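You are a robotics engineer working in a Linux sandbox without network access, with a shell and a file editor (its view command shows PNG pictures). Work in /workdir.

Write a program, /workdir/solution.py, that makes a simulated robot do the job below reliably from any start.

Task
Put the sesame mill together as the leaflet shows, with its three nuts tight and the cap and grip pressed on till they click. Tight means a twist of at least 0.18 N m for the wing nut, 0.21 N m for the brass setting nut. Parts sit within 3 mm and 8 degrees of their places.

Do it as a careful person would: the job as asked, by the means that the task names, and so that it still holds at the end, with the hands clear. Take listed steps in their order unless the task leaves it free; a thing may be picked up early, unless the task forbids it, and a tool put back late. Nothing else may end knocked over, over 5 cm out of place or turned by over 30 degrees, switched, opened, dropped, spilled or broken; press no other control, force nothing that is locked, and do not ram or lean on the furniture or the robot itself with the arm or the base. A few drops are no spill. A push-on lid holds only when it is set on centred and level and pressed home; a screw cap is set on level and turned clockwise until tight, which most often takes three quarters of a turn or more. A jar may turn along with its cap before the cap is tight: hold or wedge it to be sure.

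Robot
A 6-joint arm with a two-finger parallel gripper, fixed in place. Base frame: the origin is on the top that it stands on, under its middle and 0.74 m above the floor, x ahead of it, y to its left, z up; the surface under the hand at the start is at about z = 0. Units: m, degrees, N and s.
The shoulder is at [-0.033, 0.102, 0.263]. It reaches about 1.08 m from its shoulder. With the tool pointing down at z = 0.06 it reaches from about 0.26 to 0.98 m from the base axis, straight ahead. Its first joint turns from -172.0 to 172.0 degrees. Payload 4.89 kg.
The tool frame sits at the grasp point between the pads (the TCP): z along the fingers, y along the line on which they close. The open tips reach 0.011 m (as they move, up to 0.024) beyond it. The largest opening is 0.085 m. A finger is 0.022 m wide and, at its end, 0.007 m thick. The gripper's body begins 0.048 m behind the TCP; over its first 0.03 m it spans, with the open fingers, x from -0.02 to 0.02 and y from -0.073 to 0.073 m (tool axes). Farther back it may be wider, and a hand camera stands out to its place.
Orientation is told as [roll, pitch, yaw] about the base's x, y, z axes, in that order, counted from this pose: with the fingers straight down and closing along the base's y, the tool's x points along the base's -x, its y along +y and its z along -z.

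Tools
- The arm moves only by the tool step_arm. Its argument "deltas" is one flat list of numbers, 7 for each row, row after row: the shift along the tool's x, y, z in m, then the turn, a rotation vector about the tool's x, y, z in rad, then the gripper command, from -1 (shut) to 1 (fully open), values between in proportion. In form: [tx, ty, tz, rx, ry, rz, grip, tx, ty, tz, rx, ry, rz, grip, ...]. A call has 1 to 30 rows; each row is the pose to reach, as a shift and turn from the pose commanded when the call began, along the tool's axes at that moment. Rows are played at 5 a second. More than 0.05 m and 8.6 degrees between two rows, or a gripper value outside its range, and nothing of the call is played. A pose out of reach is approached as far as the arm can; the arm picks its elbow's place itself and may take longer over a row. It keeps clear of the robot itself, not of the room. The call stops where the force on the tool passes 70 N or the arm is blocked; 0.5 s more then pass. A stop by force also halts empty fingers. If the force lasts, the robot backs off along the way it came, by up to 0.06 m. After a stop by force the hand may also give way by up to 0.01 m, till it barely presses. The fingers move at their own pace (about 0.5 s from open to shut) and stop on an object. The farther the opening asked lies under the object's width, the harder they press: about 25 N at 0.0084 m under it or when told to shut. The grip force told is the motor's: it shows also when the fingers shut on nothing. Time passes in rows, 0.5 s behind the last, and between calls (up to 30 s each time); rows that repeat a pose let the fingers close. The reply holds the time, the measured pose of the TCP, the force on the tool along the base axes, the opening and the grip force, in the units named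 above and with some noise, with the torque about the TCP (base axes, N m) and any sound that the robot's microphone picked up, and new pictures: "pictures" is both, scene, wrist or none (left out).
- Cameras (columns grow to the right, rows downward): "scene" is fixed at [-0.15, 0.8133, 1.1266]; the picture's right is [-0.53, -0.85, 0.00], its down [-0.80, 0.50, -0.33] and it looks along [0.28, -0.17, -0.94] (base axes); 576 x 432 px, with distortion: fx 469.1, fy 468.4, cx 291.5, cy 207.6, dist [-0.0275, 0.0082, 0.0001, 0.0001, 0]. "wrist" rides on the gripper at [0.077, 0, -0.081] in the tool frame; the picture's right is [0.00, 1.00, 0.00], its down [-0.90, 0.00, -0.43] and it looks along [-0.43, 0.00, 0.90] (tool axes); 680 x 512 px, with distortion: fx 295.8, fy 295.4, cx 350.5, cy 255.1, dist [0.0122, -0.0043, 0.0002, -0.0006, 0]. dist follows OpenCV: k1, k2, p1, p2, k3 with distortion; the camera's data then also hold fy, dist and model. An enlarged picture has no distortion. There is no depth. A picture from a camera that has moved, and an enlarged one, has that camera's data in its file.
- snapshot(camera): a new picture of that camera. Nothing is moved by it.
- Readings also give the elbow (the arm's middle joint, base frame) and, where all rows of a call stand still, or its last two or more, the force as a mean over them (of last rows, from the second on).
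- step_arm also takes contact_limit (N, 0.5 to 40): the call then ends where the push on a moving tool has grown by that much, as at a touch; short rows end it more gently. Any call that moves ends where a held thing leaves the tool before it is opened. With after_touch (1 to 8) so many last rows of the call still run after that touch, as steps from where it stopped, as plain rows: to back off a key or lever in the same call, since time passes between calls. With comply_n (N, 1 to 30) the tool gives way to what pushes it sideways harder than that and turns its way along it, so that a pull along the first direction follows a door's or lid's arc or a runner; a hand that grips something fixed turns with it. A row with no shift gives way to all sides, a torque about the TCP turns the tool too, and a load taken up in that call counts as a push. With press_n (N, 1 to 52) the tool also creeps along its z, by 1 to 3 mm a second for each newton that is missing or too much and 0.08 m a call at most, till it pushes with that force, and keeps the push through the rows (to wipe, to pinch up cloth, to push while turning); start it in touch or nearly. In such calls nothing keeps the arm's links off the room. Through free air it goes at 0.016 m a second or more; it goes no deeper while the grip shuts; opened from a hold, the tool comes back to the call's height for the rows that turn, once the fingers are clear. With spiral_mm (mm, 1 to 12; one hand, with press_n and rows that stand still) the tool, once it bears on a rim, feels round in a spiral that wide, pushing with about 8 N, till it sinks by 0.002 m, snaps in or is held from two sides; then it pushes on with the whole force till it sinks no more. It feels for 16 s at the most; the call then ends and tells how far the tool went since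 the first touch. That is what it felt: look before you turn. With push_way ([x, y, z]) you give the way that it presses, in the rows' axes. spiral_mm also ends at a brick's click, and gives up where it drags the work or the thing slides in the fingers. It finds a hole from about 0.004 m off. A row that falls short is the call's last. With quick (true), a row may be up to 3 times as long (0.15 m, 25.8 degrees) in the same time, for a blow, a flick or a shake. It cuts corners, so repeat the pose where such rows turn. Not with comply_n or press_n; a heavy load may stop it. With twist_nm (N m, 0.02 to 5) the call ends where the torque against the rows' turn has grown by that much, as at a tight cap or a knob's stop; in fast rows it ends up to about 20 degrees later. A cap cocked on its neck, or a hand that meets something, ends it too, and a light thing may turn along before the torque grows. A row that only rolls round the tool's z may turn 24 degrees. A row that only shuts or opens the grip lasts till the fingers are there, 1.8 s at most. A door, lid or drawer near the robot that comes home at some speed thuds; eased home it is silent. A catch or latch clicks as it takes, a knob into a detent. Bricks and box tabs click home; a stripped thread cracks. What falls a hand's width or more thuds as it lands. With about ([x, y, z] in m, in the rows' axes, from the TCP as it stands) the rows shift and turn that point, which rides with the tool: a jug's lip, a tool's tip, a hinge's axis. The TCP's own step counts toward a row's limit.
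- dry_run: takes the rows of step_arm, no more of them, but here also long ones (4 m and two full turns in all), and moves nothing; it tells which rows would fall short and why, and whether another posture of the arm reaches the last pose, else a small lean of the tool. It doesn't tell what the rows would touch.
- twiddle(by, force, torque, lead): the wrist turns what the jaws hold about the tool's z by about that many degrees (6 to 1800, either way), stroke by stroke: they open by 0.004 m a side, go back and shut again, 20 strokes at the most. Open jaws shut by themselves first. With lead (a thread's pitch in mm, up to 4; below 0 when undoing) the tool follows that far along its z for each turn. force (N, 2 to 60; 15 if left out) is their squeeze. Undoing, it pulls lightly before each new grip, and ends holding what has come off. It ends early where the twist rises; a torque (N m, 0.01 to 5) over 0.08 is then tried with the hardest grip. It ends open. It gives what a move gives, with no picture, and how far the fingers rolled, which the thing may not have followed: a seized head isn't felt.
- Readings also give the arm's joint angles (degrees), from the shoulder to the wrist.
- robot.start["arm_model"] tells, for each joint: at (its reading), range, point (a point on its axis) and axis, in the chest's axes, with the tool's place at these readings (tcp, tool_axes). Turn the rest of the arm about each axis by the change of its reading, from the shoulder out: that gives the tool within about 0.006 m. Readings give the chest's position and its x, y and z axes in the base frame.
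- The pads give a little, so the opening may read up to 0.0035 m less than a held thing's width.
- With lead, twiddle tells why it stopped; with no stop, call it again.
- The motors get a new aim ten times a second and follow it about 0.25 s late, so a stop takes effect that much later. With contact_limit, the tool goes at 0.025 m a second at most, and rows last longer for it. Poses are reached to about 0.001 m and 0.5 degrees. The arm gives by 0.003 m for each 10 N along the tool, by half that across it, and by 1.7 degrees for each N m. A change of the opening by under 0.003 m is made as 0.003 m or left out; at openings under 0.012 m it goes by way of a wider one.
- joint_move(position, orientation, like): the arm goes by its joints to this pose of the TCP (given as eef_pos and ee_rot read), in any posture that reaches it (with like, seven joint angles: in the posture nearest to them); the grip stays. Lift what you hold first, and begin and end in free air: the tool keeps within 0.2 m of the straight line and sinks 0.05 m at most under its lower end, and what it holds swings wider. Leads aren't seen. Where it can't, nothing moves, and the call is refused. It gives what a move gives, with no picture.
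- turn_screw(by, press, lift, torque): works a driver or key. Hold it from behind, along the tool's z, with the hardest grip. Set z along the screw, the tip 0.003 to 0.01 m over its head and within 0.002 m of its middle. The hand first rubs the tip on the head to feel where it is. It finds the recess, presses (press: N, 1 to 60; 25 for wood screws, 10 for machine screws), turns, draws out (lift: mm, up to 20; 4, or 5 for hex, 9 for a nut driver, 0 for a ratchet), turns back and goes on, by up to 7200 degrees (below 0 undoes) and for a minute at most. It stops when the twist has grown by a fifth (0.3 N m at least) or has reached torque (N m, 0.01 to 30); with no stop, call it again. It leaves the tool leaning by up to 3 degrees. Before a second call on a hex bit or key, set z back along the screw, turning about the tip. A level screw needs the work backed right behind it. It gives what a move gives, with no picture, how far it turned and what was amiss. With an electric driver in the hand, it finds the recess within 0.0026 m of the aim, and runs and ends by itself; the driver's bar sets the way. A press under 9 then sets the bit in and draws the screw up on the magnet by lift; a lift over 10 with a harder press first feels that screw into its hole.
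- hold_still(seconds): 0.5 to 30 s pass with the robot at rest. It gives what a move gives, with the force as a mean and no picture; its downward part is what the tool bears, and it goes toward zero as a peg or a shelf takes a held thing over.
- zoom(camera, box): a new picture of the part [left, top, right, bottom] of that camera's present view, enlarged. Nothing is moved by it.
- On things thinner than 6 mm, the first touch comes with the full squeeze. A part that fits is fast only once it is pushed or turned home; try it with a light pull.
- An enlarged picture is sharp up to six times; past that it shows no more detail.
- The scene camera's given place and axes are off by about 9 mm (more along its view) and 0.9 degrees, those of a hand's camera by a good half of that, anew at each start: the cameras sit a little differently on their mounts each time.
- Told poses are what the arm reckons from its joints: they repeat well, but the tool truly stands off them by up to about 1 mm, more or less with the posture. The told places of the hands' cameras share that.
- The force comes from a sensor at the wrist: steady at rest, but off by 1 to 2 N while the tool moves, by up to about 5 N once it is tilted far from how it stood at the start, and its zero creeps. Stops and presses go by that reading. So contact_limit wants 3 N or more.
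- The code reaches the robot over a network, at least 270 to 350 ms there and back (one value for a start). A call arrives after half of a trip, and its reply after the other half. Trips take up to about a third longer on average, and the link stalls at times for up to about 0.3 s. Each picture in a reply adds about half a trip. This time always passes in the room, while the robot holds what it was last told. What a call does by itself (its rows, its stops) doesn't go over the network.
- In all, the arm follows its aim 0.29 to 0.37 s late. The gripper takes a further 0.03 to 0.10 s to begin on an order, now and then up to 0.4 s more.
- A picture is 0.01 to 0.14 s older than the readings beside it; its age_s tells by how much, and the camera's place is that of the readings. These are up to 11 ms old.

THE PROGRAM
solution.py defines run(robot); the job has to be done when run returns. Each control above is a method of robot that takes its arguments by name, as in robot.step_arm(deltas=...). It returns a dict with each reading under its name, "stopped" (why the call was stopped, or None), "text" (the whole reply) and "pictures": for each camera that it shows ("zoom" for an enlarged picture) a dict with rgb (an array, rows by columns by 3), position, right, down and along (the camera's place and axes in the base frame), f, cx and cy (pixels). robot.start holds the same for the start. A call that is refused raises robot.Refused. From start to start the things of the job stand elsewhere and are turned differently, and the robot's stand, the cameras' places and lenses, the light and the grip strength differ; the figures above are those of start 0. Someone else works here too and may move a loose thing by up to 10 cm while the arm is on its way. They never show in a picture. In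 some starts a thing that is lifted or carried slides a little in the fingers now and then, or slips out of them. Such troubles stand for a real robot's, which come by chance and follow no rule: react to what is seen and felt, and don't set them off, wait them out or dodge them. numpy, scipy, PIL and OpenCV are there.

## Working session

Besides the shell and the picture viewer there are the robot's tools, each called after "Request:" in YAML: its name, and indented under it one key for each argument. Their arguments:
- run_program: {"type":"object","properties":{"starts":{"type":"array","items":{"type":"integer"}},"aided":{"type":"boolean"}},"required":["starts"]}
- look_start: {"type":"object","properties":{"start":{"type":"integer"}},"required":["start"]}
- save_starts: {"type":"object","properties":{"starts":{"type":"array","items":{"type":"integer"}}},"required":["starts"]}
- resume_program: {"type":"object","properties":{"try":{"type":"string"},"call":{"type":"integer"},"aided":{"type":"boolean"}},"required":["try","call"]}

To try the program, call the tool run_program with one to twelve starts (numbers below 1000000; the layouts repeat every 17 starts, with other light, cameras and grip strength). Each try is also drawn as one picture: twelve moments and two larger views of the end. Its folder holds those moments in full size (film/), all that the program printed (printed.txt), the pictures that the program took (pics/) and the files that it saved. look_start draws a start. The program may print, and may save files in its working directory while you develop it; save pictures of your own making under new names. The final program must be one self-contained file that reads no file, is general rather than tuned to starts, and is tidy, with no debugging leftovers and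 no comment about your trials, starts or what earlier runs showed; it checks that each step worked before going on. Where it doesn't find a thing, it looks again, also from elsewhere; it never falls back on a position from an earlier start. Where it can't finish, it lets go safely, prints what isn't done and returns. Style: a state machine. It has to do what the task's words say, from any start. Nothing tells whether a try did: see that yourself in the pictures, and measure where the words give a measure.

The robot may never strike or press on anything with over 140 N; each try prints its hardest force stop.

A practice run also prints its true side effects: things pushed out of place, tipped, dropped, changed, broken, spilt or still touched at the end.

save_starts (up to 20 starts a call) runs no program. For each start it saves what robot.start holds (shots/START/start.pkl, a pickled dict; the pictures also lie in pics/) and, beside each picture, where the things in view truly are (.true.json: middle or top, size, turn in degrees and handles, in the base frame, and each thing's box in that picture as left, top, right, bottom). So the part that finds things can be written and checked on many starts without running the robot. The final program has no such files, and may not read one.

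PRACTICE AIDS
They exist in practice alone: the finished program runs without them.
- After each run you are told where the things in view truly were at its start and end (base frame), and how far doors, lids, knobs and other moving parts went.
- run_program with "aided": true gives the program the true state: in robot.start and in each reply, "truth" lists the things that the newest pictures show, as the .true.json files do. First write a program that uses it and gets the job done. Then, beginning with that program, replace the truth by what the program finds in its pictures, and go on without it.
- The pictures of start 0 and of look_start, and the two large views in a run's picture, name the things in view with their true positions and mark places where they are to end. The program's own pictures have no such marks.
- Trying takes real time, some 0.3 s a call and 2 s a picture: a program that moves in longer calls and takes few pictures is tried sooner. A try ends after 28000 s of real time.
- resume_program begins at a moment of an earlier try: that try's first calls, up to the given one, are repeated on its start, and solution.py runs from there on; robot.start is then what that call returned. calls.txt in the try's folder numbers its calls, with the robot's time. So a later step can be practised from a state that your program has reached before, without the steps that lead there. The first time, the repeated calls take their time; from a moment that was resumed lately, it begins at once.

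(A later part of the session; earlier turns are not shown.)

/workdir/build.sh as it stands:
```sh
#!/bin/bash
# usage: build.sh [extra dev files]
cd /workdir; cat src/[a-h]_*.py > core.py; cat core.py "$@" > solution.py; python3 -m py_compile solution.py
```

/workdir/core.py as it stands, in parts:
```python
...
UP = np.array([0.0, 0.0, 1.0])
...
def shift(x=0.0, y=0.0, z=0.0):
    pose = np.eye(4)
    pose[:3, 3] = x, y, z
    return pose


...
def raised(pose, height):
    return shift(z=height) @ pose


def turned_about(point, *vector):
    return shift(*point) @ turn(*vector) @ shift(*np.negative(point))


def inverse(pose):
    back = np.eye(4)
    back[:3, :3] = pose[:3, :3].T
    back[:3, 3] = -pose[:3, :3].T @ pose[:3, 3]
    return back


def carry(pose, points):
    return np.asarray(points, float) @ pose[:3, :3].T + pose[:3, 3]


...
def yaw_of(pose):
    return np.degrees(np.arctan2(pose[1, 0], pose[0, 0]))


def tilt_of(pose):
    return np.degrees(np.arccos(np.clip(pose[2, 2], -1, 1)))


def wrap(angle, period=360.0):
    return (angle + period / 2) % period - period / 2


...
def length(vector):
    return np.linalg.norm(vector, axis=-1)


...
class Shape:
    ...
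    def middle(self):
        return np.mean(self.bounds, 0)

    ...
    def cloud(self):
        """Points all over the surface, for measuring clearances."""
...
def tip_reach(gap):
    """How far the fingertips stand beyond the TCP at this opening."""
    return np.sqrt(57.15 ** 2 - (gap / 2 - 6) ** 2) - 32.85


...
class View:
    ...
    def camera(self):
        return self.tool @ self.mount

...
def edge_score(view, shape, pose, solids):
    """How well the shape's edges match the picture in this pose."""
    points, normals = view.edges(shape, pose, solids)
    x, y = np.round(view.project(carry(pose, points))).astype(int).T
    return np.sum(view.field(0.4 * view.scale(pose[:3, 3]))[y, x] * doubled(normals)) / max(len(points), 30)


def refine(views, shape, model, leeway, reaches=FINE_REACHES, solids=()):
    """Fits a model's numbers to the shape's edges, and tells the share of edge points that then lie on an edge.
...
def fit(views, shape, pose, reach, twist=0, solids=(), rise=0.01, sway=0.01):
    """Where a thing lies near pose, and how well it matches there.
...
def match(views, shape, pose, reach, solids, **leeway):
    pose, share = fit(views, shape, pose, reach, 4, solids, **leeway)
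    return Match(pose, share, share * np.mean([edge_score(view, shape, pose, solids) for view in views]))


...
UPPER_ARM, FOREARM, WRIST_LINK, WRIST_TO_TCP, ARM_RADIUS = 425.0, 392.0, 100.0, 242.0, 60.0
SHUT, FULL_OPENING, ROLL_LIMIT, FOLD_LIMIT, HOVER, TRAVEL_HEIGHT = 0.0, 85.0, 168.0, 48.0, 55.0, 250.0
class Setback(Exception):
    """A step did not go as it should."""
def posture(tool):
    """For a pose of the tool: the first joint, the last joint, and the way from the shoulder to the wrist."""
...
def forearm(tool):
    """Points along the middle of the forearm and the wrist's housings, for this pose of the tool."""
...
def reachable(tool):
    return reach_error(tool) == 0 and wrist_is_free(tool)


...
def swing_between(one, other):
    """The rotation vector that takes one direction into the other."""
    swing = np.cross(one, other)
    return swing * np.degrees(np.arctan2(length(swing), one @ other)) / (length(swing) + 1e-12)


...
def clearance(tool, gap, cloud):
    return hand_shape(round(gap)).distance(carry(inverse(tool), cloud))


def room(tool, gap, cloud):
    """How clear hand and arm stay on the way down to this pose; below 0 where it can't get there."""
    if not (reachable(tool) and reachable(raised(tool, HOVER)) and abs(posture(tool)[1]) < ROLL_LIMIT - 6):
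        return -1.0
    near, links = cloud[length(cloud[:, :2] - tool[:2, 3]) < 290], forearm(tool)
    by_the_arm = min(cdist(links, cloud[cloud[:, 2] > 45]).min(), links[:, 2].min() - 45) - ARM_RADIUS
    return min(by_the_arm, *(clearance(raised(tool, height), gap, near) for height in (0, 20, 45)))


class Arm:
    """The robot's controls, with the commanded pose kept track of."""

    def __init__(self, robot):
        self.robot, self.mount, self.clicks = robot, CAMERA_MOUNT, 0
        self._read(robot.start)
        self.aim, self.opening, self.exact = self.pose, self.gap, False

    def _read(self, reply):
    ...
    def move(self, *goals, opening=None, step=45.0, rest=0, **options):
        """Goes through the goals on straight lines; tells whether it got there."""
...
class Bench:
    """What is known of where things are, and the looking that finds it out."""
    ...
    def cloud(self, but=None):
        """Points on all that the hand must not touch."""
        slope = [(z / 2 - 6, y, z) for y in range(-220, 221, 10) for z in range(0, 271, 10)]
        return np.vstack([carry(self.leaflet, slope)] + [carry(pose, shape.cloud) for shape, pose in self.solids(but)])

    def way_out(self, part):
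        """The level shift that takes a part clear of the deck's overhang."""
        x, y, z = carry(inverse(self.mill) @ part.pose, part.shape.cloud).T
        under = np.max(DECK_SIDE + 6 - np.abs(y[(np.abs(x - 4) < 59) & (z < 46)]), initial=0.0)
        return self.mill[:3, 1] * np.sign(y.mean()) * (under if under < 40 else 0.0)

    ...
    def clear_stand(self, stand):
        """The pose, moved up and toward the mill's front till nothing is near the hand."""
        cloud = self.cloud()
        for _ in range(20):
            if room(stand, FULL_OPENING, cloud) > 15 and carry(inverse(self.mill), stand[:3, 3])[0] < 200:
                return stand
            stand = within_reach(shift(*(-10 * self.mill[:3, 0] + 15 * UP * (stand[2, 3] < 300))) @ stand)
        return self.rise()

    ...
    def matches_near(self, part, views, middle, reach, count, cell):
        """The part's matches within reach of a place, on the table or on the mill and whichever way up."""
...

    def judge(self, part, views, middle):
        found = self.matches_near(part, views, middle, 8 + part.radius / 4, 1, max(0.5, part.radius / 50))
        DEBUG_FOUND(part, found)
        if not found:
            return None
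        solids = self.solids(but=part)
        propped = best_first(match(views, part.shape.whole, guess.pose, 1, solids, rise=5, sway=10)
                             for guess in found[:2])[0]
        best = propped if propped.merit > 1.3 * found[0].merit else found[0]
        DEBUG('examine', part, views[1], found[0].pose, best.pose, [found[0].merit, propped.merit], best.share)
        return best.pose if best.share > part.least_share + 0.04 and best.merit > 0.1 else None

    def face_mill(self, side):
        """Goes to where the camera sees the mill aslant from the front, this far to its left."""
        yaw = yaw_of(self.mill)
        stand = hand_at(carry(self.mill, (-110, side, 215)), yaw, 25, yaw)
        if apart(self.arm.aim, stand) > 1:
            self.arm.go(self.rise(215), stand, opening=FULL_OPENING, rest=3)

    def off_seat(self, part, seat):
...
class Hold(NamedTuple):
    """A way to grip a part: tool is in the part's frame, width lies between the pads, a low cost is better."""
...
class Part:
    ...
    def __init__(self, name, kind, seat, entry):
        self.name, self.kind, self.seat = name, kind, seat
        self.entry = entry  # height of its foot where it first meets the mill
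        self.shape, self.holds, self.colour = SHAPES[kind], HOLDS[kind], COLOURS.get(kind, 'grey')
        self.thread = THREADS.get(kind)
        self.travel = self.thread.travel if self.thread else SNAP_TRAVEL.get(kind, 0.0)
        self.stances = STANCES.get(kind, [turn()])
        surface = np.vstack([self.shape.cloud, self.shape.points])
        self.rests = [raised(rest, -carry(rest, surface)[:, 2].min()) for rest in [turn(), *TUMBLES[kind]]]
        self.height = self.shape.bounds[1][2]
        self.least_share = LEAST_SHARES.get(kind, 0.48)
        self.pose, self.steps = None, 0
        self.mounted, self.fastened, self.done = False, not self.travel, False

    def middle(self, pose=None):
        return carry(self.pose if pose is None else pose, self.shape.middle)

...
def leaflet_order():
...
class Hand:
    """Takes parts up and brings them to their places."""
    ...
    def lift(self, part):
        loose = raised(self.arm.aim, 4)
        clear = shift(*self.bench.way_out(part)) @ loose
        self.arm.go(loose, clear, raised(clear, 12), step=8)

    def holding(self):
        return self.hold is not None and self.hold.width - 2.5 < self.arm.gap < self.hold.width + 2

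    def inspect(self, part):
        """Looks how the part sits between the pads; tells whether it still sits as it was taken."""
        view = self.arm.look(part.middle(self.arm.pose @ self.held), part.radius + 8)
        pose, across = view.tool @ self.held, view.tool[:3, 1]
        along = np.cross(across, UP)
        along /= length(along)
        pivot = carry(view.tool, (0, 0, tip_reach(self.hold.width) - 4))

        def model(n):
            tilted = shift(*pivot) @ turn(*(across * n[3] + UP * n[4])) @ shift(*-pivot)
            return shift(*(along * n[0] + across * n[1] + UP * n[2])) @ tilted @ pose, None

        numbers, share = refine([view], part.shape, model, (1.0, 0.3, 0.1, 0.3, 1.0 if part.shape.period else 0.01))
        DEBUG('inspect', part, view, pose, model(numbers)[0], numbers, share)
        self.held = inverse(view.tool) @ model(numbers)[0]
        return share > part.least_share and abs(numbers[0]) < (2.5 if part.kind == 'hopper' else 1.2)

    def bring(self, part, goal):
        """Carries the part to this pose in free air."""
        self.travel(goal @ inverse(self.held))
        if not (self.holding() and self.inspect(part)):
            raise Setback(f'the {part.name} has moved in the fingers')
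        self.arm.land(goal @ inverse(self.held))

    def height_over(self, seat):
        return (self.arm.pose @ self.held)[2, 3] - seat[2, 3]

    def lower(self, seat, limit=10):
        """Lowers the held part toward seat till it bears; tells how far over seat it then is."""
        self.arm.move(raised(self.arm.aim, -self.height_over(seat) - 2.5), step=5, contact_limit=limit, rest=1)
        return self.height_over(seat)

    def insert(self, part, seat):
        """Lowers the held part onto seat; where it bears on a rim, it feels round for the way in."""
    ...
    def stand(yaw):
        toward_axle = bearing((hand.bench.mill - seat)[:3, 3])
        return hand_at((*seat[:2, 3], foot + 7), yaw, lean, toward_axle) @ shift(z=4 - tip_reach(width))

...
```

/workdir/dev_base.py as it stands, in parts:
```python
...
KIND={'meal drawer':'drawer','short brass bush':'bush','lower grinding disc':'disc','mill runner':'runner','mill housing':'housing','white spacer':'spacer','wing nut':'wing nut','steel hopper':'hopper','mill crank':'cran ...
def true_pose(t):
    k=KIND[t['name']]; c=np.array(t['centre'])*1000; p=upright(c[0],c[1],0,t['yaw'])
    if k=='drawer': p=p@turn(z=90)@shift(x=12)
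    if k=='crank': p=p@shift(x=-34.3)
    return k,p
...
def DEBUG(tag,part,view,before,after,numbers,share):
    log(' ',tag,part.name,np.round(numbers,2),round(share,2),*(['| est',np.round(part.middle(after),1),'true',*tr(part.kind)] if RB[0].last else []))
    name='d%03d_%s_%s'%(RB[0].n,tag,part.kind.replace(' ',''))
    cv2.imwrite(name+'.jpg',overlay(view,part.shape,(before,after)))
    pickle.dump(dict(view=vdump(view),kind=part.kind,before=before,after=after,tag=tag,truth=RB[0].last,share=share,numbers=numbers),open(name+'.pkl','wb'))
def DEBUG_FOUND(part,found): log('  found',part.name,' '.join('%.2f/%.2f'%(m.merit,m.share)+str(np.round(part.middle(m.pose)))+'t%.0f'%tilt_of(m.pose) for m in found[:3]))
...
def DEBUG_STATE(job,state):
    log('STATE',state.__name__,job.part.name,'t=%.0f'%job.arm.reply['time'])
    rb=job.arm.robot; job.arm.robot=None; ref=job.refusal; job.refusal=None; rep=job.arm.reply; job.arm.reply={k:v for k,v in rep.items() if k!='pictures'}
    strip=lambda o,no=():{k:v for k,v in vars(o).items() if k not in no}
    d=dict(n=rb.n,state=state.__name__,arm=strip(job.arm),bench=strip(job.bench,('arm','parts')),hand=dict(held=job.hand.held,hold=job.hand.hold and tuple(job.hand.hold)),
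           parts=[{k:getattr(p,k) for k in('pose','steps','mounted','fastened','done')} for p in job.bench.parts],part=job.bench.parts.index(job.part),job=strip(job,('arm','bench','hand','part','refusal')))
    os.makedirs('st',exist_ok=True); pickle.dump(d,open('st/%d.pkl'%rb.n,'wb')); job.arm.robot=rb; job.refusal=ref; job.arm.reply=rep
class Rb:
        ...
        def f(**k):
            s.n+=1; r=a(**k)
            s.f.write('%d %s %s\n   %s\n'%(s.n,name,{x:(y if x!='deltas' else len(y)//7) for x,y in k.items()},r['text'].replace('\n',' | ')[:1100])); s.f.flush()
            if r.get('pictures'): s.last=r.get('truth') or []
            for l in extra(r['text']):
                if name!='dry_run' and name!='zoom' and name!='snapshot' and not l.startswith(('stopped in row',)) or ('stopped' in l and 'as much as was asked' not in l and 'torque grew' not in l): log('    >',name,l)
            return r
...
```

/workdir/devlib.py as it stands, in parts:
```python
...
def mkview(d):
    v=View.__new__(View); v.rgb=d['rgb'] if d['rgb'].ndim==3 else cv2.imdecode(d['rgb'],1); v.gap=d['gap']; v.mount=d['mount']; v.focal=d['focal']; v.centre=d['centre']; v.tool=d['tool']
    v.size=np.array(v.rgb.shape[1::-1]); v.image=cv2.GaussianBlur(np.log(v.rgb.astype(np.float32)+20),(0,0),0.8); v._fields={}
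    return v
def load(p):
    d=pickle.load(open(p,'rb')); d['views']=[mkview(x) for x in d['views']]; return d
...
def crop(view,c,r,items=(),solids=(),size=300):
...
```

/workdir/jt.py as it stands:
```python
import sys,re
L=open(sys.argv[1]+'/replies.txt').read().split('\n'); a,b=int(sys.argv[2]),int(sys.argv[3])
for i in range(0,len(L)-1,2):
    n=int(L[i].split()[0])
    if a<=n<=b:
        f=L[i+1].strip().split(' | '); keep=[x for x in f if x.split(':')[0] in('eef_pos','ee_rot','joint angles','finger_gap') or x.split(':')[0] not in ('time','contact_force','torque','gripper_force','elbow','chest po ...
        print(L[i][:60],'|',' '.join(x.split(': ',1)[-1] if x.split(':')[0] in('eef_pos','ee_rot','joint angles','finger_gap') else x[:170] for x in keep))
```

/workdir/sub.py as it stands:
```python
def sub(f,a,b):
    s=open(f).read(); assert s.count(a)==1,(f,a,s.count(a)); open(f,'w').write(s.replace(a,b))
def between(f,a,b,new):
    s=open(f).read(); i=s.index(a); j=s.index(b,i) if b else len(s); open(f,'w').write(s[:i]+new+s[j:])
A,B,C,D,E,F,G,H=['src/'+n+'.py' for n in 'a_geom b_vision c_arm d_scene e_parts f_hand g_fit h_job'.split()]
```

```bash
cd /workdir; cat t22.py t24.py devlib.py; grep -h "inspect housing" runs/030_start*/log.txt | cut -c1-200
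```

```text
"""offline: judge() on the close pictures of runs"""
from devlib import *
import glob,sys
OUT=[]
core.DEBUG_FOUND=lambda part,found: OUT.append(found)
core.DEBUG=lambda tag,part,view,a,b,n,share: OUT.append(n)
def one(f):
    d=pickle.load(open(f,'rb'))
    if d['args'][1]!=1: return
    b=Bench(None,leaflet_order()); b.mill,b.table_tint,b.leaflet=d['mill'],d['tint'],d['leaflet']
    for p,q in zip(b.parts,d['poses']): p.pose=q
    p=next(p for p in b.parts if p.name==d['name'])
    if len(sys.argv)>2 and p.kind not in sys.argv[2:]: return
    ts=[t for t in d['truth'] if KIND.get(t['name'])==p.kind and length(np.multiply(t['centre'],1000)[:2]-d['middle'][:2])<30]
    c=np.multiply(ts[0]['centre'],1000) if ts else d['middle']
    fmt=lambda m:'t%.0f:%.2f/%.2f@%.0f'%(tilt_of(m.pose),m.merit,m.share,length(p.middle(m.pose)-c))
    OUT.clear(); pose=b.judge(p,[mkview(v) for v in d['views']],d['middle'])
    tt=ts[0]['tilt'] if ts else None
    ok=(pose is None)==(tt is None) and (pose is None or abs(tilt_of(pose)-tt)<20 or p.kind in('bush','spacer','collar') and abs(tilt_of(pose)+tt-180)<20) 
    return '%s %s %s true t%s | %s | %s prop %s'%('ok ' if ok else 'BAD',f[5:-4].replace('start','').replace('/near',' '),p.kind,tt,'NONE' if pose is None else 't%.0f@%.0f'%(tilt_of(pose),length(p.middle(pose)-c)),' '.join(map(fmt,OUT[0][:3])),'%.2f'%OUT[1][1] if len(OUT)>1 else '')
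from multiprocessing import Pool
cv2.setNumThreads(1)
for r in Pool(2).imap(one,sorted(glob.glob(sys.argv[1]+'/near*.pkl'))):
    if r: print(r,flush=True)
"""offline: far search + close judge on given near pkl files"""
from devlib import *
import sys
core.DEBUG_FOUND=lambda *a:0; core.DEBUG=lambda *a:0
def one(f):
    d=load(f); b=Bench(None,leaflet_order()); b.mill,b.table_tint,b.leaflet=d['mill'],d['tint'],d['leaflet']
    for p,q in zip(b.parts,d['poses']): p.pose=q
    p=next(p for p in b.parts if p.name==d['name'])
    t=min((t for t in d['truth'] if KIND.get(t['name'])==p.kind),key=lambda t:length(np.multiply(t['centre'],1000)-d['middle'])); c=np.multiply(t['centre'],1000)
    fmt=lambda m:'t%.0f:%.2f/%.2f@%.0f'%(tilt_of(m.pose),m.merit,m.share,length(p.middle(m.pose)-c))
    r=b.matches_near(p,d['views'],d['middle'],*d['args']); o=''
    if d['args'][1]==1:
        q=b.judge(p,d['views'],d['middle']); o='NONE' if q is None else 't%.0f'%tilt_of(q)
        if q is not None:
            p.pose=q; hd=Hand(FA(),b); h=hd.plan_shift(p)
            if h: pose,c2=landing(p,h); o+=' w%.0f c%.1f tilt%.0f fall%.0f'%(h.width,h.cost,tilt_of(pose),carry(pose,p.shape.cloud)[:,2].min())
    return '%s %s t%s | %s | %s'%(f[5:-4],p.kind,t['tilt'],' '.join(map(fmt,r[:3])),o)
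from multiprocessing import Pool
for r in Pool(2).imap(one,['runs/%s_start%s/near%03d.pkl'%(*a.split(':')[:2],int(a.split(':')[2])) for a in sys.argv[1:]]): print(r,flush=True)
import pickle, numpy as np, cv2
from core import *
import core
np.set_printoptions(suppress=True,precision=2,linewidth=160)
def mkview(d):
    v=View.__new__(View); v.rgb=d['rgb'] if d['rgb'].ndim==3 else cv2.imdecode(d['rgb'],1); v.gap=d['gap']; v.mount=d['mount']; v.focal=d['focal']; v.centre=d['centre']; v.tool=d['tool']
    v.size=np.array(v.rgb.shape[1::-1]); v.image=cv2.GaussianBlur(np.log(v.rgb.astype(np.float32)+20),(0,0),0.8); v._fields={}
    return v
def load(p):
    d=pickle.load(open(p,'rb')); d['views']=[mkview(x) for x in d['views']]; return d
def draw(view,items,solids=(),s=1):
    im=cv2.resize(view.rgb[...,::-1],None,fx=s,fy=s,interpolation=cv2.INTER_CUBIC).copy()
    for sh,po in items:
        p,n=view.edges(sh,po,solids)
        for q in view.project(carry(po,p)):
            cv2.circle(im,(int(round((q[0]+.5)*s-.5)),int(round((q[1]+.5)*s-.5))),1,(255,0,255),-1)
    return im
KIND={'meal drawer':'drawer','short brass bush':'bush','lower grinding disc':'disc','mill runner':'runner','mill housing':'housing','white spacer':'spacer','wing nut':'wing nut','steel hopper':'hopper','mill crank':'crank','blue collar':'collar','brass setting nut':'nut','axle cap':'cap','crank grip':'grip'}
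def true_pose(t):
    k=KIND[t['name']]; c=np.array(t['centre'])*1000; p=upright(c[0],c[1],0,t['yaw'])
    if k=='drawer': p=p@turn(z=90)@shift(x=12)
    if k=='crank': p=p@shift(x=-34.3)
    return k,p
def crop(view,c,r,items=(),solids=(),size=300):
    q=view.project(c); h=r*view.scale(c); s=size/(2*h)
    A=np.array([[s,0,size/2-s*q[0]],[0,s,size/2-s*q[1]]])
    im=cv2.warpAffine(view.rgb[...,::-1].copy(),A,(size,size),flags=cv2.INTER_CUBIC)
    for sh,po in items:
        p,n=view.edges(sh,po,solids)
        for u in view.project(carry(po,p)):
            u=A@(*u,1); cv2.circle(im,(int(round(u[0])),int(round(u[1]))),1,(255,0,255),-1)
    return im
class FA:
    aim=hand_at((250,400,300),0)
    def can_go(s,*a): return True
def job_at(run,n):
    d=pickle.load(open('/workdir/runs/%s/st/%d.pkl'%(run,n),'rb'))
    j=Job.__new__(Job); j.arm=FA(); j.bench=Bench(j.arm,leaflet_order()); vars(j.bench).update(d['bench']); j.hand=Hand(j.arm,j.bench)
    for p,v in zip(j.bench.parts,d['parts']): vars(p).update(v)
    j.part=j.bench.parts[d['part']]; return j
158   inspect housing [-0.17  0.27  0.17  0.05 -0.24] 0.73 | est [248.4 600.1 195.3] true [250 599 195] t0 y90.0 z[0.173, 0.218]
115   inspect housing [-0.15 -0.21 -0.07 -0.17 -0.26] 0.74 | est [249.9 599.4 195.4] true [250 599 195] t0 y90.0 z[0.172, 0.217]
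179   inspect housing [-0.29 -0.29 -0.12  0.13  0.14] 0.83 | est [250.5 599.3 195. ] true [250 599 195] t0 y-89.0 z[0.173, 0.218]
116   inspect housing [-0.19 -0.39  0.2  -0.2  -0.55] 0.75 | est [251.3 600.7 195.7] true [251 600 195] t0 y90.0 z[0.173, 0.218]
128   inspect housing [ 0.12 -0.08  0.08  0.12 -0.42] 0.74 | est [250.  599.7 195.7] true [250 600 196] t0 y90.0 z[0.173, 0.218]
138   inspect housing [-0.1  -0.09 -0.09 -0.29 -0.32] 0.79 | est [250.3 599.4 195.5] true [250 600 196] t0 y90.0 z[0.173, 0.218]
117   inspect housing [ 0.02 -0.01  0.05 -0.51  0.7 ] 0.67 | est [250.2 599.7 195.7] true [250 600 195] t0 y87.0 z[0.173, 0.217]
118   inspect housing [-0.25  0.41  0.05 -0.13  0.61] 0.77 | est [249.9 599.5 195.7] true [250 599 195] t0 y91.0 z[0.173, 0.218]
159   inspect housing [-0.15 -0.    0.02  0.31  0.53] 0.8 | est [249.6 600.5 195.4] true [250 600 195] t0 y-90.0 z[0.173, 0.217]
115   inspect housing [-0.08  0.04  0.17  0.19 -0.22] 0.74 | est [250.1 599.6 195.9] true [250 599 196] t0 y90.0 z[0.173, 0.218]
114   inspect housing [-0.04 -0.13  0.12  0.2  -0.24] 0.74 | est [601.1 247.9 195.9] true [601 247 195] t0 y45.0 z[0.173, 0.217]
157   inspect housing [-0.18 -0.31  0.21  0.08 -0.08] 0.72 | est [250.9 599.4 195.7] true [251 599 195] t0 y90.0 z[0.173, 0.218]
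```

```bash
cd /workdir; grep -v "^$" runs/030_start34/log.txt | awk '$1>=107 && $1<=118' | cut -c1-200; python3 jt.py runs/030_start34 110 120 | cut -c1-200; python3 - <<'E'
import cv2,numpy as np,glob
a=[cv2.imread(f) for f in ['runs/030_start34/d111_confirm_housing.jpg','runs/030_start34/d117_inspect_housing.jpg','runs/030_start16/d141_examine_spacer.jpg']]
print([x.shape for x in a])
cv2.imwrite('tmp/a.jpg',np.hstack([cv2.resize(x,(680,512)) for x in a]))
E
```

```text
107   seated runner [-0.18  0.29  0.52  0.36] 0.8 | est [250.3 600.  101. ] true [251 600 100] t0 y-149.0 z[0.067, 0.134]
107 STATE choose runner t=250
107 STATE take housing t=250
111   confirm housing [ 0.61 -0.13  0.  ] 0.82 | est [401.9 924.1  22. ] true [401 924  22] t0 y-124.0 z[0.0, 0.044]
114 STATE put housing t=272
117   inspect housing [ 0.02 -0.01  0.05 -0.51  0.7 ] 0.67 | est [250.2 599.7 195.7] true [250 600 195] t0 y87.0 z[0.173, 0.217]
110 step_arm {'deltas': 26} | [0.4009, 0.9161, 0.1121] [-0.1, 30.0, -94.1] 0.0547 [58.4, 68.8, 0.0, 42.1, 138.0, 76.5, 155.7] joints allow a turn about the tool's z of: [20.0, -330.0]
111 zoom {'camera': 'wrist', 'box': [153, 153, 553, 454]} | 1.71 times; it has an f, cx and cy of its own
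112 step_arm {'deltas': 10, 'contact_limit': 7} | [0.4016, 0.9152, 0.0574] [-0.1, 30.0, -93.6] 0.0547 [58.2, 73.1, 0.0, 41.8, 141.8, 76.3, 155.1] joints allow a turn about the tool's z of: [20.0, -330
113 step_arm {'deltas': 2} | [0.4015, 0.9152, 0.0576] [0.0, 30.0, -93.6] 0.0437 [58.2, 73.1, 0.0, 41.8, 141.8, 76.3, 155.1] joints allow a turn about the tool's z of: [20.0, -330.0]
114 step_arm {'deltas': 4} | [0.4013, 0.9153, 0.0729] [-0.1, 29.9, -93.6] 0.0437 [58.3, 71.8, 0.0, 42.0, 140.7, 76.3, 155.1] joints allow a turn about the tool's z of: [20.0, -330.0]
115 step_arm {'deltas': 21} | [0.2829, 0.6455, 0.2499] [0.0, 29.8, -0.8] 0.0437 [51.3, 35.7, 0.0, 71.4, 87.7, 66.9, 48.2] joints allow a turn about the tool's z of: [120.0, -220.0]
116 step_arm {'deltas': 21} | [0.2459, 0.6073, 0.231] [0.1, 30.0, 119.8] 0.0432 [69.3, 35.8, 0.0, 74.0, 89.5, 112.7, -46.4] joints allow a turn about the tool's z of: [220.0, -120.0]
117 zoom {'camera': 'wrist', 'box': [88, 109, 623, 512]} | 1.28 times; it has an f, cx and cy of its own
118 step_arm {'deltas': 3} | [0.246, 0.6074, 0.2302] [0.0, 30.5, 119.3] 0.0432 [69.4, 36.1, 0.0, 73.6, 88.9, 112.9, -45.7] joints allow a turn about the tool's z of: [220.0, -130.0]
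119 step_arm {'deltas': 26, 'contact_limit': 10} | [0.2461, 0.6073, 0.1476] [0.1, 30.6, 119.3] 0.0432 [69.4, 40.9, 0.0, 78.4, 98.5, 112.9, -45.7] joints allow a turn about the tool's z of: [220.0, -13
120 step_arm {'deltas': 2, 'press_n': 8, 'spiral_mm': 3, 'pu | [0.25, 0.6048, 0.142] [-2.0, 29.3, 119.0] 0.0432 [69.1, 40.0, 0.0, 81.5, 103.1, 113.4, -46.6] joints allow a turn about the tool's z of: 
[(513, 680, 3), (513, 680, 3), (513, 680, 3)]
```

View /workdir/tmp/a.jpg

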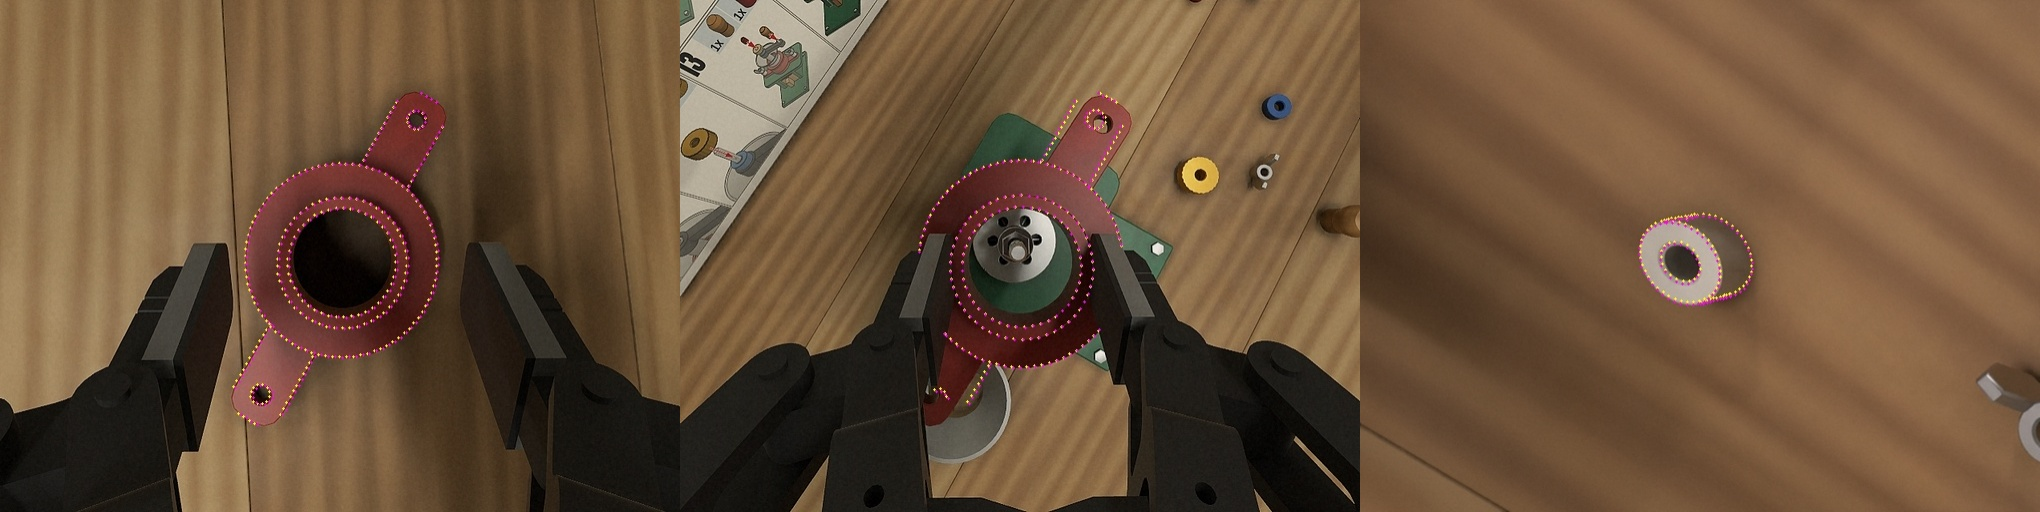

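```bash
cd /workdir; ./build.sh dev_base.py; cat > t25.py <<'E'
from devlib import *
core.DEBUG_FOUND=lambda *a:0; core.DEBUG=lambda *a:0
d=load('runs/030_start16/near141.pkl'); b=Bench(None,leaflet_order()); b.mill,b.table_tint,b.leaflet=d['mill'],d['tint'],d['leaflet']
for p,q in zip(b.parts,d['poses']): p.pose=q
p=next(p for p in b.parts if p.name==d['name'])
r=b.matches_near(p,d['views'],d['middle'],*d['args'])
print([ (m.pose[:3,3],m.share,m.merit) for m in r[:2]], d['truth'] and [t['centre'] for t in d['truth'] if 'spacer' in t['name']])
ims=[]
for v in d['views']:
    print(v.tool[:3,3],v.camera[:3,3], fit([v],p.shape,r[0].pose,4)[0][:3,3])
    ims.append(crop(v,p.middle(r[0].pose),20,[(p.shape.whole,r[0].pose)],size=400))
cv2.imwrite('tmp/a.jpg',np.hstack(ims))
E
OMP_NUM_THREADS=1 python3 t25.py; python3 jt.py runs/030_start16 135 146 | cut -c1-200
```

```text
[(array([115.58, 207.04,  -0.01]), np.float64(0.4664310954063604), np.float64(0.19235473104068207)), (array([113.12, 212.6 ,   7.89]), np.float64(0.3554006968641115), np.float64(0.0676124676522102))] [[0.115, 0.208, 0.006], [0.262, 0.282, 0.006]]
[ 12.1 408.4 302.2] [ 85.74 377.51 385.56] [114.76 207.14  -0.01]
[ 12.4 408.5 302.6] [-51.17 360.37 386.08] [115.67 207.49  -0.  ]
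[ 12.2 408.4 301.9] [  2.19 487.66 385.23] [116.12 205.38  -0.  ]
135 zoom {'camera': 'wrist', 'box': [113, 47, 543, 371]} | 1.59 times; it has an f, cx and cy of its own
136 step_arm {'deltas': 26} | [0.0121, 0.4084, 0.3022] [0.1, -0.1, 156.5] 0.0851 [77.6, -10.6, 0.0, 121.0, 110.3, 89.9, -78.9] joints allow a turn about the tool's z of: [250.0, -90.0]
137 zoom {'camera': 'wrist', 'box': [435, 0, 549, 86]} | 6.00 times; it has an f, cx and cy of its own
138 step_arm {'deltas': 14} | [0.0124, 0.4085, 0.3026] [0.0, 0.1, 36.6] 0.0851 [77.6, -10.7, 0.0, 121.0, 110.3, 89.9, 41.0] joints allow a turn about the tool's z of: [130.0, -210.0]
139 zoom {'camera': 'wrist', 'box': [111, 107, 225, 193]} | 5.98 times; it has an f, cx and cy of its own
140 step_arm {'deltas': 15} | [0.0122, 0.4084, 0.3019] [0.0, 0.1, -83.5] 0.0851 [77.7, -10.7, 0.0, 121.1, 110.5, 90.0, 161.1] joints allow a turn about the tool's z of: [10.0, -330.0]
141 zoom {'camera': 'wrist', 'box': [344, 273, 458, 359]} | 5.97 times; it has an f, cx and cy of its own
142 dry_run {'deltas': 7} | every row is in reach
143 step_arm {'deltas': 28} | [0.1219, 0.212, 0.0868] [0.8, 26.3, 30.5] 0.0274 [33.5, -1.3, 0.0, 151.4, 123.9, 87.9, 2.6] joints allow a turn about the tool's z of: [170.0, -170.0]
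144 zoom {'camera': 'wrist', 'box': [294, 256, 408, 342]} | 5.97 times; it has an f, cx and cy of its own
145 step_arm {'deltas': 10, 'contact_limit': 7} | [0.1224, 0.2113, 0.0314] [0.8, 26.3, 30.5] 0.0274 [33.3, 13.8, 0.0, 153.8, 141.4, 88.0, 2.4] joints allow a turn about the tool's z of: [170.0, -170.0
146 step_arm {'deltas': 2} | [0.1224, 0.2113, 0.0314] [0.8, 26.3, 30.5] 0.0155 [33.3, 13.8, 0.0, 153.8, 141.4, 88.0, 2.4] joints allow a turn about the tool's z of: [170.0, -170.0]
```

View /workdir/tmp/a.jpg

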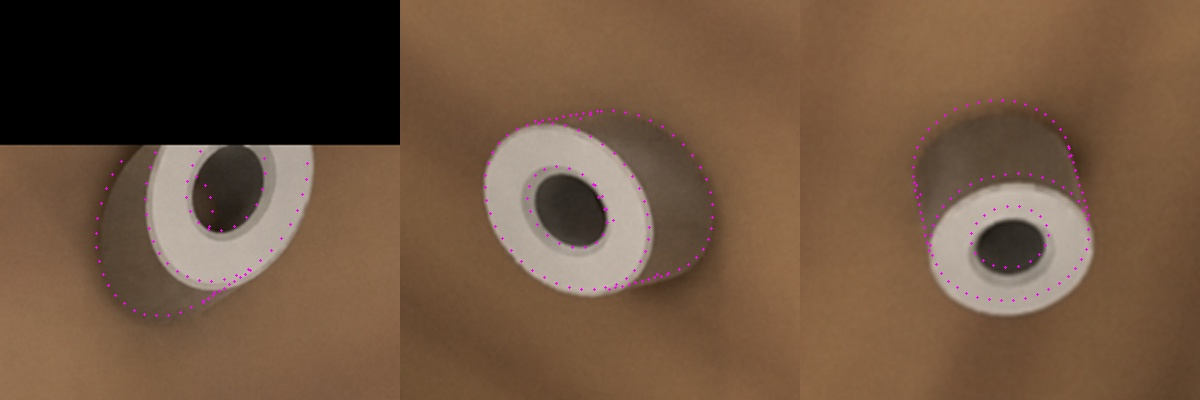

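```bash
cd /workdir; cat > tmp/e1.py <<'E'
import sys; sys.path.insert(0,'/workdir')
from sub import *
between(C,'def room(','class Arm:','''def free_space(tool, gap, cloud):
    """How clear hand and arm stay on the last stretch down to this pose."""
    near, links = cloud[length(cloud[:, :2] - tool[:2, 3]) < 290], forearm(tool)
    by_the_arm = min(cdist(links, cloud[cloud[:, 2] > 45]).min(), links[:, 2].min() - 45) - ARM_RADIUS
    return min(by_the_arm, *(clearance(raised(tool, height), gap, near) for height in (0, 20, 45)))


def room(tool, gap, cloud):
    """The free space at a pose that the hand comes straight down to; below 0 where it can't get there."""
    gets_there = reachable(tool) and reachable(raised(tool, HOVER)) and abs(posture(tool)[1]) < ROLL_LIMIT - 6
    return free_space(tool, gap, cloud) if gets_there else -1.0


''')
sub(D,'''            if room(stand, FULL_OPENING, cloud) > 15 and carry(inverse(self.mill), stand[:3, 3])[0] < 200:
''','''            if (reachable(stand) and free_space(stand, FULL_OPENING, cloud) > 15
                    and carry(inverse(self.mill), stand[:3, 3])[0] < 200):
''')
between(D,'    def judge(','    def face_mill(','''    def judge(self, part, views, middle):
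        """The pose that explains these pictures best: flat on a floor or, if that fits far better, propped up."""
        found = self.matches_near(part, views, middle, 8 + part.radius / 4, 1, max(0.5, part.radius / 50))
        DEBUG_FOUND(part, found)
        if not found:
            return None
        if not part.lifted:  # if it was only pushed aside, it most likely still stands
            found = [flat for flat in found if tilt_of(flat.pose) < 20 and flat.merit > 0.7 * found[0].merit] or found
        solids = self.solids(but=part)
        flat, best = max(((flat, match(views, part.shape.whole, flat.pose, 1, solids, rise=5, sway=10))
                          for flat in found[:2]), key=lambda pair: pair[1].merit)
        if best.merit < 1.3 * found[0].merit:
            best = found[0]
        elif length(swing_between(best.pose[2, :3], flat.pose[2, :3])) < 5:
            best = best._replace(pose=flat.pose)
        DEBUG('examine', part, views[1], found[0].pose, best.pose, [found[0].merit, best.merit], best.share)
        return best.pose if best.share > part.least_share + 0.04 and best.merit > 0.1 else None

''')
sub(E,'''        self.mounted, self.fastened, self.done = False, not self.travel, False
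''','''        self.lifted, self.mounted, self.fastened, self.done = False, False, not self.travel, False
''')
sub(F,'''        clear = shift(*self.bench.way_out(part)) @ loose
''','''        clear = shift(*self.bench.way_out(part)) @ loose
        part.lifted = True
''')
between(F,'    def inspect(','    def bring(','''    def inspect(self, part):
        """Looks how the part sits between the pads; tells whether it still sits about as it was taken."""
        view = self.arm.look(part.middle(self.arm.pose @ self.held), part.radius + 8)
        across = view.tool[:3, 1]
        along = np.cross(across, UP)
        along /= length(along)
        pivot = carry(view.tool, (0, 0, tip_reach(self.hold.width) - 4))
        turns = sorted(range(-8, 9), key=abs) if part.shape.period else [0]
        pose = max((turned_about(pivot, 0, 0, angle) @ view.tool @ self.held for angle in turns),
                   key=lambda pose: edge_score(view, part.shape, pose, ()))

        def model(n):
            tilted = turned_about(pivot, *(across * n[3] + UP * n[4]))
            return shift(*(along * n[0] + across * n[1] + UP * n[2])) @ tilted @ pose, None

        numbers, share = refine([view], part.shape, model, (1.0, 0.3, 0.1, 0.3, 1.0 if part.shape.period else 0.01))
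        DEBUG('inspect', part, view, view.tool @ self.held, model(numbers)[0], np.r_[numbers, yaw_of(pose @ inverse(view.tool @ self.held))], share)
        self.held = inverse(view.tool) @ model(numbers)[0]
        return share > part.least_share and abs(numbers[0]) < (2.5 if part.kind == 'hopper' else 1.2)

''')
sub(F,'''        self.arm.move(raised(self.arm.aim, -self.height_over(seat) - 2.5), step=5, contact_limit=limit, rest=1)
''','''        self.arm.move(raised(self.arm.aim, -self.height_over(seat) - 2.5), step=5, contact_limit=limit, rest=1)
        if not self.holding():
            raise Setback('it has left the fingers')
''')
sub('dev_base.py',"('pose','steps','mounted','fastened','done')","('pose','steps','lifted','mounted','fastened','done')")
E
python3 tmp/e1.py && ./build.sh dev_base.py
cat > t26.py <<'E'
"""offline: the in-hand look on saved pictures"""
from devlib import *
import glob,sys
OUT=[]
core.DEBUG=lambda tag,part,view,a,b,n,share: OUT.append((b,n,share))
class A:
    def __init__(s,v): s.v=v; s.pose=v.tool
    def look(s,*a): return s.v
def one(f):
    d=pickle.load(open(f,'rb'))
    p=next(p for p in leaflet_order() if p.kind==d['kind'])
    if not p.shape.period: return
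    v=mkview(d['view']); h=Hand(A(v),None); h.held=inverse(v.tool)@d['before']; h.hold=Hold(None,v.gap,0)
    ok=h.inspect(p); b,n,share=OUT[-1]
    t=min((t for t in d['truth'] if KIND.get(t['name'])==p.kind),key=lambda t:length(np.multiply(t['centre'],1000)-p.middle(b)))
    tp=true_pose(t)[1]; per=p.shape.period
    e=lambda q:wrap(yaw_of(q)-yaw_of(tp),per)
    return p.kind,f[5:],e(d['after']),e(b),d['share'],share,n[-1],ok
from multiprocessing import Pool
R=[r for r in Pool(2).map(one,sorted(glob.glob(sys.argv[1]+'/d*inspect*.pkl'))) if r]
for k in sorted({r[0] for r in R}):
    rs=[r for r in R if r[0]==k]
    print(k,len(rs),'old rms %.2f new rms %.2f'%(np.std([r[2] for r in rs]),np.std([r[3] for r in rs])),'mean %.1f %.1f'%(np.mean([r[2] for r in rs]),np.mean([r[3] for r in rs])))
    for r in rs:
        if abs(r[2]-r[3])>1 or not r[7]: print('   %s old %.1f new %.1f share %.2f %.2f scan %.0f %s'%r[1:])
E
OMP_NUM_THREADS=1 python3 t26.py 'runs/030_*'; OMP_NUM_THREADS=1 python3 t26.py 'runs/02[56]_*'
```

```text
crank 10 old rms 0.31 new rms 0.30 mean -0.1 -0.1
disc 11 old rms 0.28 new rms 2.85 mean -0.1 -1.4
   025_start0/d121_inspect_disc.pkl old 0.1 new -7.2 share 0.91 0.82 scan -7 True
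   025_start14/d084_inspect_disc.pkl old -0.2 new -7.7 share 0.88 0.78 scan -6 True
drawer 12 old rms 0.29 new rms 0.33 mean 0.3 0.3
housing 11 old rms 0.29 new rms 0.29 mean -0.1 -0.1
runner 11 old rms 0.40 new rms 0.57 mean 0.1 0.0
wing nut 21 old rms 0.93 new rms 0.70 mean 0.4 0.2
   025_start0/d304_inspect_wingnut.pkl old 1.7 new 0.3 share 0.76 0.74 scan -1 True
   025_start13/d275_inspect_wingnut.pkl old 1.1 new -0.5 share 0.73 0.71 scan -1 True
   025_start5/d207_inspect_wingnut.pkl old 1.2 new 0.0 share 0.78 0.81 scan -2 True
   025_start7/d172_inspect_wingnut.pkl old -1.6 new -0.5 share 0.83 0.80 scan 2 True
   025_start9/d165_inspect_wingnut.pkl old -0.6 new 0.7 share 0.80 0.83 scan 1 Truemultiprocessing.pool.RemoteTraceback: 
"""
Traceback (most recent call last):
  File "/workdir/t26.py", line 15, in one
    t=min((t for t in d['truth'] if KIND.get(t['name'])==p.kind),key=lambda t:length(np.multiply(t['centre'],1000)-p.middle(b)))
ValueError: min() iterable argument is empty
"""

The above exception was the direct cause of the following exception:

Traceback (most recent call last):
  File "/workdir/t26.py", line 20, in <module>
    R=[r for r in Pool(2).map(one,sorted(glob.glob(sys.argv[1]+'/d*inspect*.pkl'))) if r]
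                  ~~~~~~~~~~~^^^^^^^^^^^^^^^^^^^^^^^^^^^^^^^^^^^^^^^^^^^^^^^^^^^^^^
ValueError: min() iterable argument is empty
```

```bash
cd /workdir; cat > tmp/e2.py <<'E'
import sys; sys.path.insert(0,'/workdir')
from sub import *
between(F,'    def inspect(','    def bring(','''    def inspect(self, part):
        """Looks how the part sits between the pads; tells whether it still sits about as it was taken."""
        view = self.arm.look(part.middle(self.arm.pose @ self.held), part.radius + 8)
        taken, across = view.tool @ self.held, view.tool[:3, 1]
        along = np.cross(across, UP)
        along /= length(along)
        pivot = carry(view.tool, (0, 0, tip_reach(self.hold.width) - 4))

        def fitted(yaw):
            """From the part turned by yaw: the share of edges that match, its slide along the pads, and its pose."""
            def model(n):
                tilted = turned_about(pivot, *(across * n[3] + UP * (yaw + n[4])))
                return shift(*(along * n[0] + across * n[1] + UP * n[2])) @ tilted @ taken, None

            numbers, share = refine([view], part.shape, model, (1, 0.3, 0.1, 0.3, 1 if part.shape.period else 0.01))
            return share - 0.04 * bool(yaw), abs(numbers[0]), model(numbers)[0]

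        yaws = (0, -2, 2, -4, 4, -6, 6) if part.shape.period else (0,)
        share, slide, pose = max(map(fitted, yaws), key=lambda found: found[0])
        DEBUG('inspect', part, view, taken, pose, np.r_[slide, (pose - taken)[:3, 3], yaw_of(pose @ inverse(taken))], share)
        self.held = inverse(view.tool) @ pose
        return share > part.least_share and slide < (2.5 if part.kind == 'hopper' else 1.2)

''')
sub('t26.py',"    t=min((t for t","    if not any(KIND.get(t['name'])==p.kind for t in d['truth']): return\n    t=min((t for t")
E
python3 tmp/e2.py && ./build.sh dev_base.py;  time OMP_NUM_THREADS=1 python3 t26.py 'runs/030_*'; OMP_NUM_THREADS=1 python3 t26.py 'runs/02[56]_*'
```

```text
crank 12 old rms 0.24 new rms 0.24 mean 0.0 0.0
disc 12 old rms 0.34 new rms 0.34 mean -0.1 -0.1
drawer 12 old rms 0.30 new rms 0.30 mean 0.2 0.2
housing 12 old rms 1.08 new rms 0.38 mean 0.1 -0.2
   030_start34/d117_inspect_housing.pkl old 3.5 new -0.5 share 0.67 0.75 scan -3 True
runner 12 old rms 0.34 new rms 0.41 mean 0.1 0.3
   030_start5/d141_inspect_runner.pkl old -0.6 new 1.3 share 0.73 0.78 scan 1 True
wing nut 23 old rms 1.28 new rms 1.54 mean 0.3 0.8
   030_start16/d193_inspect_wingnut.pkl old 0.9 new 2.0 share 0.84 0.84 scan 1 True
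   030_start30/d226_inspect_wingnut.pkl old -0.4 new 1.7 share 0.71 0.72 scan 1 True
   030_start30/d323_inspect_wingnut.pkl old -1.6 new 0.3 share 0.70 0.80 scan 2 True
   030_start31/d163_inspect_wingnut.pkl old 0.3 new 1.7 share 0.69 0.72 scan 0 True
   030_start31/d271_inspect_wingnut.pkl old 1.0 new 3.5 share 0.71 0.73 scan 2 True
   030_start32/d198_inspect_wingnut.pkl old 0.6 new 1.7 share 0.74 0.79 scan 0 True
   030_start33/d184_inspect_wingnut.pkl old 0.6 new -0.8 share 0.75 0.76 scan -2 True
   030_start35/d264_inspect_wingnut.pkl old 1.1 new -0.9 share 0.76 0.77 scan -2 True
   030_start39/d286_inspect_wingnut.pkl old -1.1 new 1.7 share 0.83 0.86 scan 4 True
   030_start42/d169_inspect_wingnut.pkl old 0.5 new 1.6 share 0.77 0.79 scan 0 True
crank 10 old rms 0.31 new rms 0.41 mean -0.1 -0.0
disc 11 old rms 0.28 new rms 0.28 mean -0.1 -0.1
drawer 12 old rms 0.29 new rms 0.43 mean 0.3 0.4
   025_start6/d045_inspect_drawer.pkl old 0.2 new 1.4 share 0.52 0.51 scan 1 True
housing 11 old rms 0.29 new rms 0.30 mean -0.1 -0.1
runner 11 old rms 0.40 new rms 0.40 mean 0.1 0.1
wing nut 21 old rms 0.93 new rms 1.45 mean 0.4 0.4
   025_start11/d280_inspect_wingnut.pkl old 0.5 new 1.9 share 0.85 0.86 scan 1 True
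   025_start12/d170_inspect_wingnut.pkl old 0.3 new 1.7 share 0.80 0.82 scan 1 True
   025_start13/d275_inspect_wingnut.pkl old 1.1 new -2.2 share 0.73 0.77 scan -3 True
   025_start3/d200_inspect_wingnut.pkl old -0.2 new -1.5 share 0.79 0.83 scan -2 True
   025_start5/d207_inspect_wingnut.pkl old 1.2 new -0.5 share 0.78 0.79 scan -2 True
   025_start7/d270_inspect_wingnut.pkl old 0.0 new -1.8 share 0.76 0.79 scan -3 True
   025_start9/d165_inspect_wingnut.pkl old -0.6 new 2.1 share 0.80 0.81 scan 3 True
real	0m8.156s
user	0m15.142s
sys	0m0.291s
```

```bash
cd /workdir; sed -i 's/    b=Bench(None,leaflet_order()); b.mill/    b=Bench(None,leaflet_order()); [setattr(p,"lifted",True) for p in b.parts]; b.mill/' t22.py; time OMP_NUM_THREADS=1 python3 t22.py 'runs/0[23][90]_*' > tmp/t22.txt; grep -c ok tmp/t22.txt; grep BAD tmp/t22.txt | cut -c1-200; grep "030_16" tmp/t22.txt
```

```text
189
BAD 029_17 266 drawer true tNone | t180@0 | t180:0.31/0.67@0 t0:0.17/0.50@0 t90:0.02/0.23@49 prop 0.31
BAD 029_17 317 drawer true tNone | t180@0 | t180:0.27/0.61@0 t0:0.15/0.47@0 t90:0.02/0.22@22 prop 0.27
BAD 029_17 347 drawer true t90 | NONE | t90:0.05/0.32@15 t90:0.05/0.29@37 t180:0.03/0.25@56 prop 0.09
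BAD 029_18 172 drawer true t0 | t180@1 | t180:0.23/0.56@1 t0:0.22/0.46@2 t90:0.05/0.36@10 prop 0.23
BAD 029_18 254 drawer true t0 | t180@1 | t180:0.25/0.57@1 t0:0.24/0.46@1 t90:0.09/0.34@9 prop 0.25
BAD 029_20 059 housing true t180 | NONE | t180:0.33/0.51@1 t137:0.06/0.28@10 t0:0.05/0.25@9 prop 0.33
BAD 029_20 391 housing true t137 | NONE | t137:0.21/0.45@1 t180:0.07/0.28@9 t0:0.05/0.27@10 prop 0.21
BAD 029_23 059 housing true tNone | t180@0 | t180:0.40/0.62@0 t0:0.07/0.32@5 t90:0.04/0.27@14 prop 0.40
BAD 029_25 058 nut true t90 | NONE | t90:0.03/0.41@9 t0:0.03/0.38@12 prop 0.04
BAD 029_26 107 crank true t121 | t96@5 | t90:0.10/0.38@6 t90:0.06/0.27@7 t0:0.05/0.32@6 prop 0.14
BAD 029_27 384 drawer true t0 | t180@0 | t180:0.32/0.70@0 t0:0.31/0.56@0 t90:0.07/0.33@10 prop 0.32
BAD 029_28 178 drawer true tNone | t180@0 | t180:0.25/0.57@0 t0:0.10/0.34@0 t90:0.02/0.26@32 prop 0.25
BAD 029_28 249 drawer true t0 | t180@1 | t180:0.27/0.61@1 t0:0.24/0.45@1 t90:0.06/0.31@9 prop 0.27
BAD 029_29 077 nut true t90 | NONE | t180:0.03/0.28@8 t90:0.02/0.26@12 t0:0.02/0.26@8 prop 0.03
ok  030_16 141 spacer true t0 | t0@1 | t0:0.19/0.47@1 t90:0.07/0.36@2 t90:0.06/0.34@3 prop 0.35
real	7m7.844s
user	13m57.638s
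sys	0m9.684s
```

```bash
cd /workdir; python3 - <<'E'
import re,collections
R=collections.defaultdict(list)
for l in open('tmp/t22.txt'):
    m=re.match(r'(ok |BAD) (\S+) (\d+) (.*?) true t(\S+) \| (\S+) \| (.*) prop',l)
    if not m: continue
    c=[(int(a),float(b)) for a,b in re.findall(r't(\d+):(-?[\d.]+)/',m[7])]
    if not c or m[5]=='None': continue
    up=max([b for a,b in c if a<20],default=0); other=max([b for a,b in c if a>=20],default=0.001)
    t=int(m[5]); isup=t<20 or (t>160 and m[4] in('bush','spacer','collar'))
    R[m[4],isup].append(round(up/max(other,.001),2))
for k in sorted(R): print(k,sorted(R[k])[:6] if k[1] else sorted(R[k])[-6:])
E
```

```text
('bush', False) [0.17, 0.18, 0.26]
('bush', True) [3.44, 4.57, 6.17, 6.17, 6.33, 7.8]
('cap', False) [0.3, 0.31, 0.31, 0.31, 0.33, 0.34]
('cap', True) [4.12, 4.22]
('crank', False) [0.0, 0.0, 0.5]
('crank', True) [1.48, 1.5, 1.57, 1.62, 1.76, 1.84]
('disc', False) [0.0, 0.0]
('disc', True) [1.08, 1.36, 1.38, 1.39, 1.4, 1.42]
('drawer', False) [0.0, 0.0, 0.0, 0.0, 0.1, 0.19]
('drawer', True) [0.89, 0.96, 0.96, 0.97, 1.0, 1.04]
('grip', False) [0.12, 0.19, 0.19, 0.3, 0.31, 0.42]
('grip', True) [2.0, 2.25, 2.25, 2.4, 2.5, 2.5]
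('hopper', True) [8.5, 11.75, 15.33, 19.5, 20.0, 24.0]
('housing', False) [0.28, 0.28, 0.32, 0.32, 0.32, 0.33]
('housing', True) [5.0, 6.5, 8.4, 9.2, 10.75, 12.25]
('nut', False) [0.13, 0.19, 0.22, 0.4, 0.67, 1.0]
('nut', True) [3.56, 3.67, 3.75, 3.89, 4.0, 5.0]
('runner', False) [0.04]
('runner', True) [420.0, 440.0, 440.0, 450.0, 470.0]
('spacer', False) [0.12, 0.22]
('spacer', True) [2.71, 4.14, 5.0, 5.33, 6.0, 6.4]
('wing nut', False) [0.0, 0.0, 0.0, 0.0, 0.0, 0.4]
('wing nut', True) [5.6, 6.0, 9.0, 9.67, 15.0, 15.5]
```

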